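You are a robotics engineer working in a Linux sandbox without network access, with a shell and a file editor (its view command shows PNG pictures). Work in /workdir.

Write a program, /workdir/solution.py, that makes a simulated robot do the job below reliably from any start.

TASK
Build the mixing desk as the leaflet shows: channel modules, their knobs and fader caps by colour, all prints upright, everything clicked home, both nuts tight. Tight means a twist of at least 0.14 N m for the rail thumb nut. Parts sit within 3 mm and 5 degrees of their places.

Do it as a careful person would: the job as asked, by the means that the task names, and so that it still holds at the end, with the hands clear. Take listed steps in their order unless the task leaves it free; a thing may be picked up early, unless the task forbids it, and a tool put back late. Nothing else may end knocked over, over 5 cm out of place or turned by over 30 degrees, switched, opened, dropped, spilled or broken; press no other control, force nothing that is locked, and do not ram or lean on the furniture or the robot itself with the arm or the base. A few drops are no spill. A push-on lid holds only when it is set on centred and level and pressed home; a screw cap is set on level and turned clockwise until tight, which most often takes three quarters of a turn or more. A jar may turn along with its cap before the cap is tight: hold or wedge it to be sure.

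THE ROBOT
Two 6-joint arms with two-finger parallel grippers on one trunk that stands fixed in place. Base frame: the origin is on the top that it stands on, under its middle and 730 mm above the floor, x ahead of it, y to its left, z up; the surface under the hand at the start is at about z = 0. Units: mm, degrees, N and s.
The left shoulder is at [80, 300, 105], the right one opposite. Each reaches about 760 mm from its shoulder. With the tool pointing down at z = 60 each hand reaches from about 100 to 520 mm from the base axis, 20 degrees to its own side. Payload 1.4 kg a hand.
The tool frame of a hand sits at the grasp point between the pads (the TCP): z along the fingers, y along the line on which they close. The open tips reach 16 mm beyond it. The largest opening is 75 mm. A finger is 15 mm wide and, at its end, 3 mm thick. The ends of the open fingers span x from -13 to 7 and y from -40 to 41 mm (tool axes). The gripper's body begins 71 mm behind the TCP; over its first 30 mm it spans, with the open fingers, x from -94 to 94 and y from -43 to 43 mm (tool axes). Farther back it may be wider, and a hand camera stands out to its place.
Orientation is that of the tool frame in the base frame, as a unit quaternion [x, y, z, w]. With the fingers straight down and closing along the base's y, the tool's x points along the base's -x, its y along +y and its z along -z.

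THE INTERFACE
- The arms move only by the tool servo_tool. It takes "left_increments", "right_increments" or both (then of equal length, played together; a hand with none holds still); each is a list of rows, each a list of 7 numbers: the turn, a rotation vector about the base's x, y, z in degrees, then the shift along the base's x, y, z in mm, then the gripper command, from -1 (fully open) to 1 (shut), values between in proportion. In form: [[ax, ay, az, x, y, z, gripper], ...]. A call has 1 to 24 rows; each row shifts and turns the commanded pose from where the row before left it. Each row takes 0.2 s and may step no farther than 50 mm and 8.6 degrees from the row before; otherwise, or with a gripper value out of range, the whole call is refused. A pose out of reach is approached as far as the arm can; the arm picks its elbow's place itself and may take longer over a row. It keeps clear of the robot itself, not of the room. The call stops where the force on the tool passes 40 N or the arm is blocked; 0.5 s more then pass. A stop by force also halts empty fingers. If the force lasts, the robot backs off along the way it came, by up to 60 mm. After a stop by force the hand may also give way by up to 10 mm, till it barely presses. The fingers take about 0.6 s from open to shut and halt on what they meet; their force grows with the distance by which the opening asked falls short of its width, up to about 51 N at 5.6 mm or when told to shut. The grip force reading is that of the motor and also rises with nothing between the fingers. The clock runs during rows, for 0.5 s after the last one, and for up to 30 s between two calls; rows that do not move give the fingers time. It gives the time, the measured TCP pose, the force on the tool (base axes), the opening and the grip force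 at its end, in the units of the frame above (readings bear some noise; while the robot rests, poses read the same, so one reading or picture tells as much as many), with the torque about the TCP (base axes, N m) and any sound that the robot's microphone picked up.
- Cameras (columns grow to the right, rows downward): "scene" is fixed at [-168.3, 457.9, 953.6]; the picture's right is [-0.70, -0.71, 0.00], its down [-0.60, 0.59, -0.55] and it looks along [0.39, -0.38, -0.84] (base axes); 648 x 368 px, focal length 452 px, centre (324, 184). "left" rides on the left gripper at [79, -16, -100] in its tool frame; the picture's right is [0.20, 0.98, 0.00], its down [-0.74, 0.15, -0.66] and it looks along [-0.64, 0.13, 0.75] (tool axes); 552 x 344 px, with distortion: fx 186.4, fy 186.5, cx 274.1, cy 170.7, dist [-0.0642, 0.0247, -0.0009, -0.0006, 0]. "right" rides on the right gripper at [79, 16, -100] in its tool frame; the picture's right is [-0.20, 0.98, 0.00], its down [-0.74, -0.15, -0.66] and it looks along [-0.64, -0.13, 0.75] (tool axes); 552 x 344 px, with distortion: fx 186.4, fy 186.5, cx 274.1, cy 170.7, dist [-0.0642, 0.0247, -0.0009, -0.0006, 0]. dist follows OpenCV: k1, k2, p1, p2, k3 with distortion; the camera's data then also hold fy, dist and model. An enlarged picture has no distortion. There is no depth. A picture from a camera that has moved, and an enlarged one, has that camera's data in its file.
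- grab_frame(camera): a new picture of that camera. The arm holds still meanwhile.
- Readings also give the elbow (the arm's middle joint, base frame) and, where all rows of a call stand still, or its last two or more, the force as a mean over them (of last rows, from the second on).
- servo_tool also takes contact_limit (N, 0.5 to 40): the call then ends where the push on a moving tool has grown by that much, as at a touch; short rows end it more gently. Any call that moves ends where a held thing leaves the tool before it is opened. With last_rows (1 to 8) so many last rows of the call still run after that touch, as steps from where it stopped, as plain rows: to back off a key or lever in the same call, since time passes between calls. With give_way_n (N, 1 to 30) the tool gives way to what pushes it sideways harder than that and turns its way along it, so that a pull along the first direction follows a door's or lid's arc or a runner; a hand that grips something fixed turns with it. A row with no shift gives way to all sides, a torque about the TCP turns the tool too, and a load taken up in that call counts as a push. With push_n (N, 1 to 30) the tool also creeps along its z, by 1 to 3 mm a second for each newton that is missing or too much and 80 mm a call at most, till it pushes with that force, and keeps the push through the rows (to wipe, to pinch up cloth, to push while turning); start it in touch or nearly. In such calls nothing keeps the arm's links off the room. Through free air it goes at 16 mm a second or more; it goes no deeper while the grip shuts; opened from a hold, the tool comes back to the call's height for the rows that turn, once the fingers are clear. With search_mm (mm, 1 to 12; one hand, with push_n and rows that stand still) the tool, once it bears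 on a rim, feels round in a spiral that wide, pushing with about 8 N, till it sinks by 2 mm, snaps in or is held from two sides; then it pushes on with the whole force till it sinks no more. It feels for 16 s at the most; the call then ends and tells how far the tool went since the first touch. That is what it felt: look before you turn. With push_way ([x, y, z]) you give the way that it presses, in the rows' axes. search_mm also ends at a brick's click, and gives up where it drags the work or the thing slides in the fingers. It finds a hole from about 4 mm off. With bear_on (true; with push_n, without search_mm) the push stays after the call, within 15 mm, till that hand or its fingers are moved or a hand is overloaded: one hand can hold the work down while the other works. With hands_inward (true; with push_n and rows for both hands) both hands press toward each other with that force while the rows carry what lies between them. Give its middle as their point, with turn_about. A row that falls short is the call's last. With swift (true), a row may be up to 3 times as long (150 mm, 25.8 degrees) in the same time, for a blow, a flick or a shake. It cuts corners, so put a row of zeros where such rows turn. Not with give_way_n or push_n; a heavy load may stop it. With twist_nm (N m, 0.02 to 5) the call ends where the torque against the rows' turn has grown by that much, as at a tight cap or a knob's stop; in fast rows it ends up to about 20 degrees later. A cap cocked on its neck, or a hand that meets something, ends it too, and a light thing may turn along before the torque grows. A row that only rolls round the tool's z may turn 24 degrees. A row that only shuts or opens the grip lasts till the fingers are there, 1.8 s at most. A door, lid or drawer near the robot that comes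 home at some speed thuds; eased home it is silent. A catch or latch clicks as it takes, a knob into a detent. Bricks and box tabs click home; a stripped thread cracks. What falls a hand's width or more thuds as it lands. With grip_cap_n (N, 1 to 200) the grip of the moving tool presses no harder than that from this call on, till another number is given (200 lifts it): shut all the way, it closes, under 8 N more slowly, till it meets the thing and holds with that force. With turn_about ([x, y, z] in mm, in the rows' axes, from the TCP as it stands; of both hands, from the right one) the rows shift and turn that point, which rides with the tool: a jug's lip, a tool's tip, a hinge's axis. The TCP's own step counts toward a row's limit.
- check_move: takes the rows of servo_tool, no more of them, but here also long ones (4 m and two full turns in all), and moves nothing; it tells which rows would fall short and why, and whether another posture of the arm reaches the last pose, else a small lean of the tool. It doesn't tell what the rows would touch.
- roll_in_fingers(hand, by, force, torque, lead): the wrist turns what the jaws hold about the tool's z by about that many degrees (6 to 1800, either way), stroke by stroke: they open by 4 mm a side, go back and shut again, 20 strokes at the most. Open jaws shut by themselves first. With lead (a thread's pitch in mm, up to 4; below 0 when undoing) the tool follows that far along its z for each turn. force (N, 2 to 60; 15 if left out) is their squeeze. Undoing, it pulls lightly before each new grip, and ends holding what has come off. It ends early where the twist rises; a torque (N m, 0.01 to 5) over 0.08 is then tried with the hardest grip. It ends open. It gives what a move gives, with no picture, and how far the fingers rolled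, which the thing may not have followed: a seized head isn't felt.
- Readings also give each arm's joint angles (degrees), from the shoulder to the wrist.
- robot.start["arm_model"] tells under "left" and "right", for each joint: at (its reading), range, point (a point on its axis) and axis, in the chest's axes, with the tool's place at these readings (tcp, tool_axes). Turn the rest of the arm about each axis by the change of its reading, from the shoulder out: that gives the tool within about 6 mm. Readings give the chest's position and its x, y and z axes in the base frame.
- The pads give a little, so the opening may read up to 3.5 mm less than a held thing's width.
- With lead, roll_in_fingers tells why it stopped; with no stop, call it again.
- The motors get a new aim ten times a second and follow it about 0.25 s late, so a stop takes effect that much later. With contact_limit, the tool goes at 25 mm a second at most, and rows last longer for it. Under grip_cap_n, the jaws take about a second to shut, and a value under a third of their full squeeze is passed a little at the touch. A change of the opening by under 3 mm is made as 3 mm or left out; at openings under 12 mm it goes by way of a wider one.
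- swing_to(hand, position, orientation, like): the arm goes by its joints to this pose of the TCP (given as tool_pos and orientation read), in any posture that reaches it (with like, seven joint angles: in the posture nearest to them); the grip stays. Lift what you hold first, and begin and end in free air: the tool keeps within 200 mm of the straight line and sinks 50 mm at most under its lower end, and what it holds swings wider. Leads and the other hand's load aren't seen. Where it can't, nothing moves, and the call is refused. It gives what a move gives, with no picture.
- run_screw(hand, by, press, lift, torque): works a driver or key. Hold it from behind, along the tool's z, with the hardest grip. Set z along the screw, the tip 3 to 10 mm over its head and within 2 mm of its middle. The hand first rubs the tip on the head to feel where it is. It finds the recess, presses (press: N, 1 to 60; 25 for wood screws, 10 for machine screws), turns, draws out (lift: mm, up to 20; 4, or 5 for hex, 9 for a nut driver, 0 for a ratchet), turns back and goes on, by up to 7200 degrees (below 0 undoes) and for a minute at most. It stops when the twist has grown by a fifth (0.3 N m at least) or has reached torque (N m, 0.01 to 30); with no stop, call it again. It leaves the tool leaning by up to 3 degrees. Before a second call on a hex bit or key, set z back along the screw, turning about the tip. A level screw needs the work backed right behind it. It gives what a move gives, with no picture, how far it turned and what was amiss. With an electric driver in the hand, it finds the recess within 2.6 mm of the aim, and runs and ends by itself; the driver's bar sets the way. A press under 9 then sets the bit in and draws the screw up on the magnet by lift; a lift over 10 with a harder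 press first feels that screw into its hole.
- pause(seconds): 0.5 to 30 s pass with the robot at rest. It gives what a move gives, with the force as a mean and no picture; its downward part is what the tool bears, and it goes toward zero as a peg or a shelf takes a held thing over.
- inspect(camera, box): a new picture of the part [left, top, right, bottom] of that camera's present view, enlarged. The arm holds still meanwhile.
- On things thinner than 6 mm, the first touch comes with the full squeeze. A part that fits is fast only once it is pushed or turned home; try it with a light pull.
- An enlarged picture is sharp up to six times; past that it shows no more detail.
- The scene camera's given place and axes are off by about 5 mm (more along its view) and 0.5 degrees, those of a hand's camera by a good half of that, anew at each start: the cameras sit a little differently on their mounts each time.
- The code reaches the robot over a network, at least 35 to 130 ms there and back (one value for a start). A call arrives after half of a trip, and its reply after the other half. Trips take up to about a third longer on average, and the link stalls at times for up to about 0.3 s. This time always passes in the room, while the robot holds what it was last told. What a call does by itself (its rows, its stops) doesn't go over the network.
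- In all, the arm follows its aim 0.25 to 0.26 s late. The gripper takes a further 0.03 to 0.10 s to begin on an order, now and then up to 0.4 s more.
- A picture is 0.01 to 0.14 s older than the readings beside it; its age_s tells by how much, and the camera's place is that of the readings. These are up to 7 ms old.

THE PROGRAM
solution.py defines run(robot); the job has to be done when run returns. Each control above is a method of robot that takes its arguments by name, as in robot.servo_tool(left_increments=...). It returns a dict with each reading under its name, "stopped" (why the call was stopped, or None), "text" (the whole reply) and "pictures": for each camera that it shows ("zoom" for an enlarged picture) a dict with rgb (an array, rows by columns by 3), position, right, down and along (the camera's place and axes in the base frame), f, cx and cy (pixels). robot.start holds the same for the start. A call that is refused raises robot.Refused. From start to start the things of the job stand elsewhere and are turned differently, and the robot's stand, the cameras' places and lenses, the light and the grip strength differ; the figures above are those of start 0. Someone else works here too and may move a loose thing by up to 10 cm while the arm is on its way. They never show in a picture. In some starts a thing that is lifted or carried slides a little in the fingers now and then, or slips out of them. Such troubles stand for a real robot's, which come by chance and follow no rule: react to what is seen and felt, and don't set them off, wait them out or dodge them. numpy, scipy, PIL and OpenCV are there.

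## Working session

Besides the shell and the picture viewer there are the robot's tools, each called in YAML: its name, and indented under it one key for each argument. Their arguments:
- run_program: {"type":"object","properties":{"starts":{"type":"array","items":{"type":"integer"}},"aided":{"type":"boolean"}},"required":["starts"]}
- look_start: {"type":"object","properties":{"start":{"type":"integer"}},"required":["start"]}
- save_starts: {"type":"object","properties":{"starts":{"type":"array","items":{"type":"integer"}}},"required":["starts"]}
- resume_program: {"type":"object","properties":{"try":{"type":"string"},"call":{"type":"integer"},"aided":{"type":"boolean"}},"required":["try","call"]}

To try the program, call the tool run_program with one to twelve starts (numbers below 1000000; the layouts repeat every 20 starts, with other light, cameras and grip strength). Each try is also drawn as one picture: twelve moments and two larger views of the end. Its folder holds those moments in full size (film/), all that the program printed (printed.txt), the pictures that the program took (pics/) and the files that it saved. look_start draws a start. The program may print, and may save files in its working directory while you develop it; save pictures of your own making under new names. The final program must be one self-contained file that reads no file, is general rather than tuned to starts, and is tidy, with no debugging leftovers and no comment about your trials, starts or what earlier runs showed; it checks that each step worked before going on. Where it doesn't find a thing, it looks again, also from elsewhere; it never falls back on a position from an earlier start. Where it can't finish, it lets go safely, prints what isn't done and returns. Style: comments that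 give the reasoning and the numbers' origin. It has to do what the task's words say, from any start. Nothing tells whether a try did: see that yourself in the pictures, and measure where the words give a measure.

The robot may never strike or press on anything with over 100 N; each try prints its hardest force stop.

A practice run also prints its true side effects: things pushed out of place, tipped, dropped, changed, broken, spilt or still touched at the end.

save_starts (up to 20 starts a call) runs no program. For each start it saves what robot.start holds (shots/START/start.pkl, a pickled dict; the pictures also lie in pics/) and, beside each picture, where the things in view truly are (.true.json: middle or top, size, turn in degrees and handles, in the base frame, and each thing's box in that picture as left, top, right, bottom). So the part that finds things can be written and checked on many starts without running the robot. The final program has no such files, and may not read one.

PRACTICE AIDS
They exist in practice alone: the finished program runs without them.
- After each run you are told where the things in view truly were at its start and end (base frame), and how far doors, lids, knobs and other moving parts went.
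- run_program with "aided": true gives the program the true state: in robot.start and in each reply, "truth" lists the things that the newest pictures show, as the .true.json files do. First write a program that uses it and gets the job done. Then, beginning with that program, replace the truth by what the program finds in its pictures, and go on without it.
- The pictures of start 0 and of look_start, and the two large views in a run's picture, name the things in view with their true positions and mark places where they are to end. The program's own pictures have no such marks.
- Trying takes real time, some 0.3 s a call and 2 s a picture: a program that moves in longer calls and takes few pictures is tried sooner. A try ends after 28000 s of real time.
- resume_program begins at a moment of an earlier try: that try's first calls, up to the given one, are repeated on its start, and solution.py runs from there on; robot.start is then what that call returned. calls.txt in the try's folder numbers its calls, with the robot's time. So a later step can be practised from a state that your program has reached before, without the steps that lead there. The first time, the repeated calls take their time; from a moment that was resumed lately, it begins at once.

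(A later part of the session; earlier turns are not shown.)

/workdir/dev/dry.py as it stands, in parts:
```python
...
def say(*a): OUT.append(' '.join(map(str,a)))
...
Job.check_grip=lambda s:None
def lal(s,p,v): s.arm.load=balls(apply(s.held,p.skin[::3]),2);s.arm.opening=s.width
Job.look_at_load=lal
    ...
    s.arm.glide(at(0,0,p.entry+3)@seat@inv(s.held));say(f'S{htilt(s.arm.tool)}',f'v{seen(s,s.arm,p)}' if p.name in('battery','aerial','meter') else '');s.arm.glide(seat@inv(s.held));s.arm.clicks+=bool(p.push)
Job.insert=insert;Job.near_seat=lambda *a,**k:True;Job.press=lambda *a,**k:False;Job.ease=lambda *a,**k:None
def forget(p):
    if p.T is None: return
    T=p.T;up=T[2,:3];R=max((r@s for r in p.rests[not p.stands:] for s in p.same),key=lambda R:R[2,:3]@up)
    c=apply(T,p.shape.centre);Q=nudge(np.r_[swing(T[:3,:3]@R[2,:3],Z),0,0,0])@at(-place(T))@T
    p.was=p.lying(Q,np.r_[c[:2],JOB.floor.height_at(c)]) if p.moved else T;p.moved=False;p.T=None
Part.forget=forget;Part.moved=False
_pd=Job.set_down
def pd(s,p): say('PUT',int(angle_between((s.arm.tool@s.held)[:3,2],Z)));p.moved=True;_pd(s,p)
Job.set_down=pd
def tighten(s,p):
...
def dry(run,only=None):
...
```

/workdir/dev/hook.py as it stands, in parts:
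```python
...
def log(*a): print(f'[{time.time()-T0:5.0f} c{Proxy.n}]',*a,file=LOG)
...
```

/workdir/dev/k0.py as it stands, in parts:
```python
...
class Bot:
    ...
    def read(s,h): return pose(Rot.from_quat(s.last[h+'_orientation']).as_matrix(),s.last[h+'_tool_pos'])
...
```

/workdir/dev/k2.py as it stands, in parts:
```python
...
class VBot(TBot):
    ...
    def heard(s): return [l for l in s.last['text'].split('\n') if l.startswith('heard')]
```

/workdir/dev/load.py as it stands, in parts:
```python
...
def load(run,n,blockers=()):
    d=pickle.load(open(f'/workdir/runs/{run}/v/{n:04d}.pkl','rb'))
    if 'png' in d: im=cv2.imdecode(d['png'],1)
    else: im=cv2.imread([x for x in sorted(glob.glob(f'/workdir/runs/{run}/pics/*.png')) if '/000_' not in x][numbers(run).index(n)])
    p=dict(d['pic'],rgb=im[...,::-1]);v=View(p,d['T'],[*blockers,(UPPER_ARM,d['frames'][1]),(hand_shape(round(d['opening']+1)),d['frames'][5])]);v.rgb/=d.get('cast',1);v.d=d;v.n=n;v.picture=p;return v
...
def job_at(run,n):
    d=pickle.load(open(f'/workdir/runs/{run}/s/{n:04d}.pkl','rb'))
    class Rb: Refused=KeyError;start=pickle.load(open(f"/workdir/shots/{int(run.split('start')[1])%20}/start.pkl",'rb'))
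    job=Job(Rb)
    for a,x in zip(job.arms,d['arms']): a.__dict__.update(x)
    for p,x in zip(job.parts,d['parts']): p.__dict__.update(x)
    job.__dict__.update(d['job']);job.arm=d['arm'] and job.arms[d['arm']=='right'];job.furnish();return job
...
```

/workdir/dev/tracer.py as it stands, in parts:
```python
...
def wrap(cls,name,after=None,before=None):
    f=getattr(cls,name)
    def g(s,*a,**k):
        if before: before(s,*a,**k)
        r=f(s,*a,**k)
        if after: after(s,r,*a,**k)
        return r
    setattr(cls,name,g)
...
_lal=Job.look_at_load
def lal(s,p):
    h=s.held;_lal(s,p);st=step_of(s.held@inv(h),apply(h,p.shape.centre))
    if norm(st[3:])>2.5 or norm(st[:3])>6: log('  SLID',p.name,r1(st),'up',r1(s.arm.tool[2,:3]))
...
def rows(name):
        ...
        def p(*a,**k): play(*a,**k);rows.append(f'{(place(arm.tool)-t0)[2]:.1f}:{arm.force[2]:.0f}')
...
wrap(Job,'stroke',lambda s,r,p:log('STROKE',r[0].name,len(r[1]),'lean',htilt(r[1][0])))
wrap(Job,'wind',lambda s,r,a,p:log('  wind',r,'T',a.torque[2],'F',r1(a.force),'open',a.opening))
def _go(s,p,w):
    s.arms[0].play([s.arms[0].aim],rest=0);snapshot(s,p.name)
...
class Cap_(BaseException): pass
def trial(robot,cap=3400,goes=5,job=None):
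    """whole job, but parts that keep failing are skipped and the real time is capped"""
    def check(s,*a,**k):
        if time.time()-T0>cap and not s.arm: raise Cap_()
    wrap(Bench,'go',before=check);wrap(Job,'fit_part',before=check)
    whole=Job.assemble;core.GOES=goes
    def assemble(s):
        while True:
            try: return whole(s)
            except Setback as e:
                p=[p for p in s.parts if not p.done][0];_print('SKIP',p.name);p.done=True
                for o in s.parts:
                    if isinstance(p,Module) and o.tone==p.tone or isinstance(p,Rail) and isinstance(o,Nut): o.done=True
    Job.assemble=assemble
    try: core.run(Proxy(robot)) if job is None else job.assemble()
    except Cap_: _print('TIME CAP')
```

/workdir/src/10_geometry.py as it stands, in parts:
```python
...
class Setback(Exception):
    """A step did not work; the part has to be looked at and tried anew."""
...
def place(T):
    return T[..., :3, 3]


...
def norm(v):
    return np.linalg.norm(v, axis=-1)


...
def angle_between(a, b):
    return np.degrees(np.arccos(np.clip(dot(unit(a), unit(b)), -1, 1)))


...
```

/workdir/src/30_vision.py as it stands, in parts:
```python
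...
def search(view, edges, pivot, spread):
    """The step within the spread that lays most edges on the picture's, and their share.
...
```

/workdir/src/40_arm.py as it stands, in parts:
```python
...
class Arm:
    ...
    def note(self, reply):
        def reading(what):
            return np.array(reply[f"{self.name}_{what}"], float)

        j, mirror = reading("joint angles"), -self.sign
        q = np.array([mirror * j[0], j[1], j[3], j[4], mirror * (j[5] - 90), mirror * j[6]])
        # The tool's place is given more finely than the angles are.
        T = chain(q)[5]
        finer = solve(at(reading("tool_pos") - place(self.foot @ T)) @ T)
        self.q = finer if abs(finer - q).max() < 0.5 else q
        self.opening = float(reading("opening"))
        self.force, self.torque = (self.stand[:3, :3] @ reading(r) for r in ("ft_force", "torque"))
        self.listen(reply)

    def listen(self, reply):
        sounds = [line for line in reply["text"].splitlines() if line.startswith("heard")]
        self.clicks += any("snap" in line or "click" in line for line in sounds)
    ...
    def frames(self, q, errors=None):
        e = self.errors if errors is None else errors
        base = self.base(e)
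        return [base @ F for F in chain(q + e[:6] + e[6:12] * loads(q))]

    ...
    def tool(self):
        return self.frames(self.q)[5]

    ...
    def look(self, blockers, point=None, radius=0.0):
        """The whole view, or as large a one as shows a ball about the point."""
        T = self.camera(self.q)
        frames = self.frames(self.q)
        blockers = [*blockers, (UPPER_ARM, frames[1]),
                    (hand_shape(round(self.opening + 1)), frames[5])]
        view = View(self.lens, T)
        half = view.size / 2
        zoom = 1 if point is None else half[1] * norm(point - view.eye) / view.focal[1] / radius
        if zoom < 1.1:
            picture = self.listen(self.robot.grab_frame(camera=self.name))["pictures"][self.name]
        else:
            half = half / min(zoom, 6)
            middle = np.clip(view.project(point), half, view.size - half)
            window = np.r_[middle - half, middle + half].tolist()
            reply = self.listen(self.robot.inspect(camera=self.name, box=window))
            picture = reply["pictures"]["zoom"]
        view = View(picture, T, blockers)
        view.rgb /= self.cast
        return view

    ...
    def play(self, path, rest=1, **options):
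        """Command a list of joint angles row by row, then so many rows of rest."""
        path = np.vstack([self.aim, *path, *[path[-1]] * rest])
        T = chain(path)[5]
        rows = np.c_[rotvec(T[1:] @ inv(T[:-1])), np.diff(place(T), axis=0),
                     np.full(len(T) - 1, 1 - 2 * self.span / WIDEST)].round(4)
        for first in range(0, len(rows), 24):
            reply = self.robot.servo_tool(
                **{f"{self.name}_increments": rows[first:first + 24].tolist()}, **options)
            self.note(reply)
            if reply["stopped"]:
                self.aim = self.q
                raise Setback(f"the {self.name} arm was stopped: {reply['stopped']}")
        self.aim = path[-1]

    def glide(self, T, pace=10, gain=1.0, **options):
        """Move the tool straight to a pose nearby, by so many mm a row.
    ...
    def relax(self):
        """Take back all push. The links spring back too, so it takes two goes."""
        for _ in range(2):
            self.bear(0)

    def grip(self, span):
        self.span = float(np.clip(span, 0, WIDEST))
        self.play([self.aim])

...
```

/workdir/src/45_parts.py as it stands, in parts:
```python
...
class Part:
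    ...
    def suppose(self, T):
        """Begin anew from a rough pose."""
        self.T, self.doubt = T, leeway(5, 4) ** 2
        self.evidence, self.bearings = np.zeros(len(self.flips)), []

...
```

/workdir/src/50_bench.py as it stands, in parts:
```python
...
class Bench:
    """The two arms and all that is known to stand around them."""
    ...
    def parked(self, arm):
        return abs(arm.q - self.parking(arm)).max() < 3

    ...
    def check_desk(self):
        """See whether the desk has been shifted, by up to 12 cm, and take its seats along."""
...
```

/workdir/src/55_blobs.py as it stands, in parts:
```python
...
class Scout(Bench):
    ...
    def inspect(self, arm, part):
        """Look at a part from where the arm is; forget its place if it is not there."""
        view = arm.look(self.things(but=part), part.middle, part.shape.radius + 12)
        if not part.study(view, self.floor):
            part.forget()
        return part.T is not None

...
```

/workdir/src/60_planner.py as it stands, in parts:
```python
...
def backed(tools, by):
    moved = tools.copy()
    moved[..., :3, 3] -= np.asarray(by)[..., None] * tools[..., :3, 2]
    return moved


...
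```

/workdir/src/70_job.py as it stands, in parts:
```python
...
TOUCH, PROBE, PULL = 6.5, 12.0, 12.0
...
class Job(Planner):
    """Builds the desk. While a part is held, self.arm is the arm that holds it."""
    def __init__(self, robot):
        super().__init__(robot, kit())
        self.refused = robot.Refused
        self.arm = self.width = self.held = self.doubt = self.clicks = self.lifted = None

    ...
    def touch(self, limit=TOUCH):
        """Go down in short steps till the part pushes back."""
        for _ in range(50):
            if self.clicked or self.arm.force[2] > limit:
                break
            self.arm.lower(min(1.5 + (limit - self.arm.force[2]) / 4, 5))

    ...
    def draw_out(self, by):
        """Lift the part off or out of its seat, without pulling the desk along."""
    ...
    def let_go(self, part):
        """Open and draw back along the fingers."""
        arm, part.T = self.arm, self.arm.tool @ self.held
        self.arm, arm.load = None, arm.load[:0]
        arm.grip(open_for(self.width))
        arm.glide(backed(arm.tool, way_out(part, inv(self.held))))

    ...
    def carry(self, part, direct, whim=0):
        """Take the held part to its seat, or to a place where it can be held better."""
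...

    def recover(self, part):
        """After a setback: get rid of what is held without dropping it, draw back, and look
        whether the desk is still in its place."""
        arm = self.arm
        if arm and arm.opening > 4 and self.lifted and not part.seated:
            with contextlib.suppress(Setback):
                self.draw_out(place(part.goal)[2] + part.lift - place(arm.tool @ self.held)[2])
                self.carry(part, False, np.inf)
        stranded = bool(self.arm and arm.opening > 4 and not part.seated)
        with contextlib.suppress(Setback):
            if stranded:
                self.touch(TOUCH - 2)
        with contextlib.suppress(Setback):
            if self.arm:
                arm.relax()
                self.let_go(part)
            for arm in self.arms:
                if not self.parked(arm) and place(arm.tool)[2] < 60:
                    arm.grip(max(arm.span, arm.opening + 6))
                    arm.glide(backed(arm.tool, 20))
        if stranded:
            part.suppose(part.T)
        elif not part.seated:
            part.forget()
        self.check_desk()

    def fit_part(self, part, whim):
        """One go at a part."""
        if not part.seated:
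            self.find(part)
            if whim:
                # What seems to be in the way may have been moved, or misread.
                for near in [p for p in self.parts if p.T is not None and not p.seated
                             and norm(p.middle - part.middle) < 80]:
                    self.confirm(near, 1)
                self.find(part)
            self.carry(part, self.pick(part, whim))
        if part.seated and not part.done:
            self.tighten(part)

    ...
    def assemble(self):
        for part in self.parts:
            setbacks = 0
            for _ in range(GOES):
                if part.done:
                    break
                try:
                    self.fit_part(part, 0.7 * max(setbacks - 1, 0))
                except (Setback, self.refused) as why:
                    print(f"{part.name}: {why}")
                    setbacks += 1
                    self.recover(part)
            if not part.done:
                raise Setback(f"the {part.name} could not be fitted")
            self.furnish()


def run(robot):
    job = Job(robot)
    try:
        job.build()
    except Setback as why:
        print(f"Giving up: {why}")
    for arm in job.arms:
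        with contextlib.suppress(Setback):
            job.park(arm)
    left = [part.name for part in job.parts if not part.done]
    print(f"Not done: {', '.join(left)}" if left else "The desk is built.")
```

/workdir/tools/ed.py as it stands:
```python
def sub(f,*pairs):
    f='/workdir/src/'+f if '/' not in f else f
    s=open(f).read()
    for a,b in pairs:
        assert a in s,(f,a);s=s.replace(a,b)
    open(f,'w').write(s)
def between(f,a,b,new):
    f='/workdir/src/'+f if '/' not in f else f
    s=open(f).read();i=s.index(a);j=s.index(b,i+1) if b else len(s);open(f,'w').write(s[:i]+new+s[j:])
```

```bash
cd /workdir; PYTHONPATH=tools python - <<'EOF'
from ed import *
sub('/workdir/dev/dry.py',('def lal(s,p,v):','def lal(s,p):'),('Job.ease=lambda *a,**k:None','Job.touch=lambda *a,**k:None;Arm.relax=lambda s:None;Bench.check_desk=lambda s:None'),
('def forget(p):','def forget(p,nearby=False):'),
("_pd=Job.set_down\ndef pd(s,p): say('PUT',int(angle_between((s.arm.tool@s.held)[:3,2],Z)));p.moved=True;_pd(s,p)\nJob.set_down=pd","_pd=Job.put_down\ndef pd(s,p,t): say('PUT',int(angle_between((t@s.held)[:3,2],Z)));p.moved=True;_pd(s,p,t)\nJob.put_down=pd"))
EOF
cd dev; time OMP_NUM_THREADS=1 timeout 570 python dry.py all battery,aerial,meter 2>&1 | cut -c1-200 | paste -sd' ' | sed 's/ \(02[0-9]_\)/\n\1/g; s/  */ /g'
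```

```text
023_start0 6s battery: R13.3/27 PUT 33 L2.3/38 S20 v293 meter: R0.2/10 S10 v202 aerial: R6.6/40 S40 v13
023_start1 2s battery: R1.7/23 S20 v49 meter: R3.4/0 S0 v322 aerial: R2.9/30 S30 v136
023_start11 7s battery: R12.8/10 PUT 33 L1.4/34 S10 v297 meter: R0.2/10 S10 v202 aerial: R5.6/40 S40 v12
023_start14 4s battery: R15.5/30 PUT 33 R1.2/33 S0 v142 meter: R5.7/40 PUT 23 R0.3/13 S10 v184 aerial: R0.6/10 S10 v249
023_start18 4s battery: R12.6/40 PUT 33 R2.3/34 S10 v233 meter: R0.0/0 S0 v191 aerial: R2.9/30 S30 v135
023_start6 3s battery: R8.6/20 S20 v346 meter: R0.5/10 S10 v146 aerial: R3.0/30 S30 v140
024_start22 2s battery: R2.6/32 S30 v53 meter: R0.3/10 S10 v200 aerial: R3.1/30 S30 v186
024_start23 2s battery: R1.6/22 S20 v44 meter: R0.0/0 S0 v194 aerial: R2.9/30 S30 v140
024_start25 6s battery: R13.6/10 PUT 40 L2.5/38 S20 v289 meter: R0.4/10 S10 v193 aerial: R6.2/40 S40 v13
024_start27 6s battery: R4.1/30 S30 v69 meter: R5.6/27 PUT 23 R0.5/3 S20 v302 aerial: L7.7/40 S40 v159
024_start28 2s battery: R1.1/13 S20 v42 meter: R0.0/0 S0 v184 aerial: R2.7/30 S30 v138
024_start29 4s battery: R10.0/20 PUT 33 L1.2/33 S0 v173 meter: R2.3/30 S30 v319 aerial: L4.9/40 S40 v155
024_start32 4s battery: R4.6/30 S30 v68 meter: R0.3/10 S10 v351 aerial: L6.6/40 S40 v164
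024_start33 5s battery: R8.3/51 S40 v95 meter: R2.0/30 S30 v274 aerial: R7.2/40 S40 v12
024_start35 4s battery: R13.8/10 PUT 40 R2.6/38 S20 v44 meter: R0.0/0 S0 v194 aerial: R2.7/30 S30 v141
024_start36 4s battery: R14.7/20 PUT 40 R2.6/38 S20 v42 meter: R1.2/23 S0 v307 aerial: R2.7/30 S30 v136
024_start44 6s battery: R16.8/20 PUT 33 L2.9/34 S10 v163 meter: R0.2/10 S10 v204 aerial: R7.6/40 S40 v11
real	0m38.995s
user	1m13.605s
sys	0m0.754s
```

```bash
cd /workdir/dev; cat > slips.py <<'EOF'
from load import *
import re
for f in sorted(sum((glob.glob(f'/workdir/runs/{p}*/log.txt') for p in sys.argv[1:]),[])):
    run=f.split('/')[3];L=open(f).read().splitlines()
    for i,l in enumerate(L):
        if 'PRINT' in l and 'left the tool' in l:
            n=int(re.search(r' c(\d+)\]',l)[1]);name=l.split('PRINT ')[1].split(':')[0];t0=int(l[1:6])
            snaps=sorted(int(x[:4]) for x in os.listdir(f'/workdir/runs/{run}/s'));job=job_at(run,max(s for s in snaps if s<=n))
            g=open(f'/workdir/runs/{run}/trail.pkl','rb');P=None
            while True:
                try: r=pickle.load(g)
                except EOFError: break
                if r[1]==n: P=place(job.arms[r[2]=='right'].frames(r[5])[5]).round()
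            st=[x for x in L[i:] if f'study {name}' in x and 'True' in x];home=[x for x in L[i:] if f'HOME {name}' in x]
            print(run,n,name,'at',P,'found',st and (st[0].split('True')[1].split('ev')[0],int(st[0][1:6])-t0),'home',home and int(home[0][1:6])-t0)
EOF
python slips.py 024 025 026 027
```

```text
026_start67 333 right nut at [  57. -239.    3.] found (' [  60.1 -242.   -28.2] tilt 0.4 ', 33) home 78
026_start76 456 rail at [-202.  -50.   23.] found (' [-198.4  -50.4  -38.8] tilt 88.4 ', 8) home 73
026_start76 1226 battery at [  11. -428.  134.] found (' [ -10.4 -390.5  -29.1] tilt 34.4 ', 8) home 102
026_start79 162 yellow module at [ 37. 198.  21.] found (' [ 38.1 198.1 -14.5] tilt 0.5 ', 11) home 61
027_start67 125 red module at [ 42. 323.  23.] found (' [ 41.8 322.3 -12.6] tilt 6.2 ', 21) home 79
027_start67 532 green knob at [-56. 479.  31.] found (' [ 13.4 447.8 -35.9] tilt 87.7 ', 15) home 110
027_start70 1016 yellow fader cap at [-52. 216.  64.] found (' [-68.5 257.1 -30.3] tilt 1.1 ', 26) home 114
027_start76 586 red knob at [ -22. -469.   38.] found (' [-163.7 -495.3  -39.6] tilt 88.4 ', 33) home 152
027_start76 803 green fader cap at [  8. 316. 137.] found (' [ 39.7 360.2 -30.1] tilt 1.1 ', 15) home 68
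027_start79 781 green fader cap at [ 38. 335.  32.] found (' [ 44.9 288.8 -17.8] tilt 85.4 ', 17) home 136
027_start79 865 blue fader cap at [-15. 395.  86.] found (' [-55.4 392.1 -26.5] tilt 89.8 ', 15) home 174
027_start79 887 blue fader cap at [ 41. 278.  38.] found (' [ 40.1 309.9 -26.9] tilt 90.2 ', 14) home 129
```

```bash
cd /workdir; PYTHONPATH=tools python - <<'EOF'
from ed import *
A='40_arm.py'
sub(A,('''        self.listen(reply)

    def listen(self, reply):
        sounds''','''
    def ask(self, tool, **arguments):
        """Call the robot and count the clicks that it has heard."""
        try:
            reply = tool(**arguments)
        except self.robot.Refused as why:
            raise Setback(f"the {self.name} arm refused: {why}") from None
        sounds'''),
('''self.listen(self.robot.grab_frame(camera=self.name))["pictures"][self.name]''','''self.ask(self.robot.grab_frame, camera=self.name)["pictures"][self.name]'''),
('''            reply = self.listen(self.robot.inspect(camera=self.name, box=window))
            picture = reply["pictures"]["zoom"]
''','''            picture = self.ask(self.robot.inspect, camera=self.name, box=window)["pictures"]["zoom"]
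'''),
('''            reply = self.robot.servo_tool(
                **{f"{self.name}_increments": rows[first:first + 24].tolist()}, **options)
            self.note(reply)
            if reply["stopped"]:
                self.aim = self.q
                raise Setback(f"the {self.name} arm was stopped: {reply['stopped']}")
        self.aim = path[-1]
''','''            options[f"{self.name}_increments"] = rows[first:first + 24].tolist()
            reply = self.ask(self.robot.servo_tool, **options)
            self.note(reply)
            self.aim = self.q if reply["stopped"] else path[min(first + 24, len(rows))]
            if reply["stopped"]:
                raise Setback(reply["stopped"])
'''))
J='70_job.py'
sub(J,('''        self.refused = robot.Refused
''',''),('except (Setback, self.refused) as why','except Setback as why'))
between(J,'    def recover(self','    def fit_part','''    def rescue(self, part):
        """Get rid of what is held without dropping it: on a free spot if the arm can get
        there, else where it is."""
        arm = self.arm
        if arm.opening > 4 and self.lifted and not part.seated:
            with contextlib.suppress(Setback):
                self.draw_out(place(part.goal)[2] + part.lift - place(arm.tool @ self.held)[2])
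                return self.carry(part, False, np.inf)
        stranded = self.arm and arm.opening > 4 and not part.seated
        with contextlib.suppress(Setback):
            if stranded:
                self.touch(TOUCH - 2)
        with contextlib.suppress(Setback):
            if self.arm:
                arm.relax()
                self.let_go(part)
        self.arm, arm.load = None, arm.load[:0]
        if stranded:
            part.suppose(part.T)
        elif not part.seated:
            part.forget()

    def recover(self, part):
        """After a setback: empty the hand, draw it back, and look whether the desk is still
        in its place."""
        if self.arm:
            self.rescue(part)
        elif not part.seated:
            part.forget(nearby=True)
        for arm in self.arms:
            if not self.parked(arm) and place(arm.tool)[2] < 60:
                with contextlib.suppress(Setback):
                    arm.grip(max(arm.span, arm.opening + 6))
                    arm.glide(backed(arm.tool, 20))
        self.check_desk()

''')
sub('/workdir/dev/tracer.py',("def _go(s,p,w):","""_ti=Job.tighten
def ti(s,p):
    _ti(s,p)
    if p.name=='right nut' and RECHECK:
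        l=[x for x in s.parts if x.name=='left nut'][0];log('RECHECK');
        with contextlib.suppress(Setback): _ti(s,l)
        l.done=l.seated=True
RECHECK=True
Job.tighten=ti
def _go(s,p,w):"""),
("wrap(Job,'wind',lambda s,r,a,p:log('  wind',r,","wrap(Job,'wind',lambda s,r,a,p:log('  wind',r,'step',np.argmin(norm(p-a.q)),len(p),"),
("def trial(robot,cap=3400,goes=5,job=None):","def trial(robot,cap=5000,goes=8,job=None):"))
EOF
cat solution.py; cd dev; python -c "import core"; cd ..; grep -n "listen" -r src dev/*.py | head
```

```text
import sys;sys.path.insert(0,'/workdir/dev')
from tracer import *
def run(robot): trial(robot)
```

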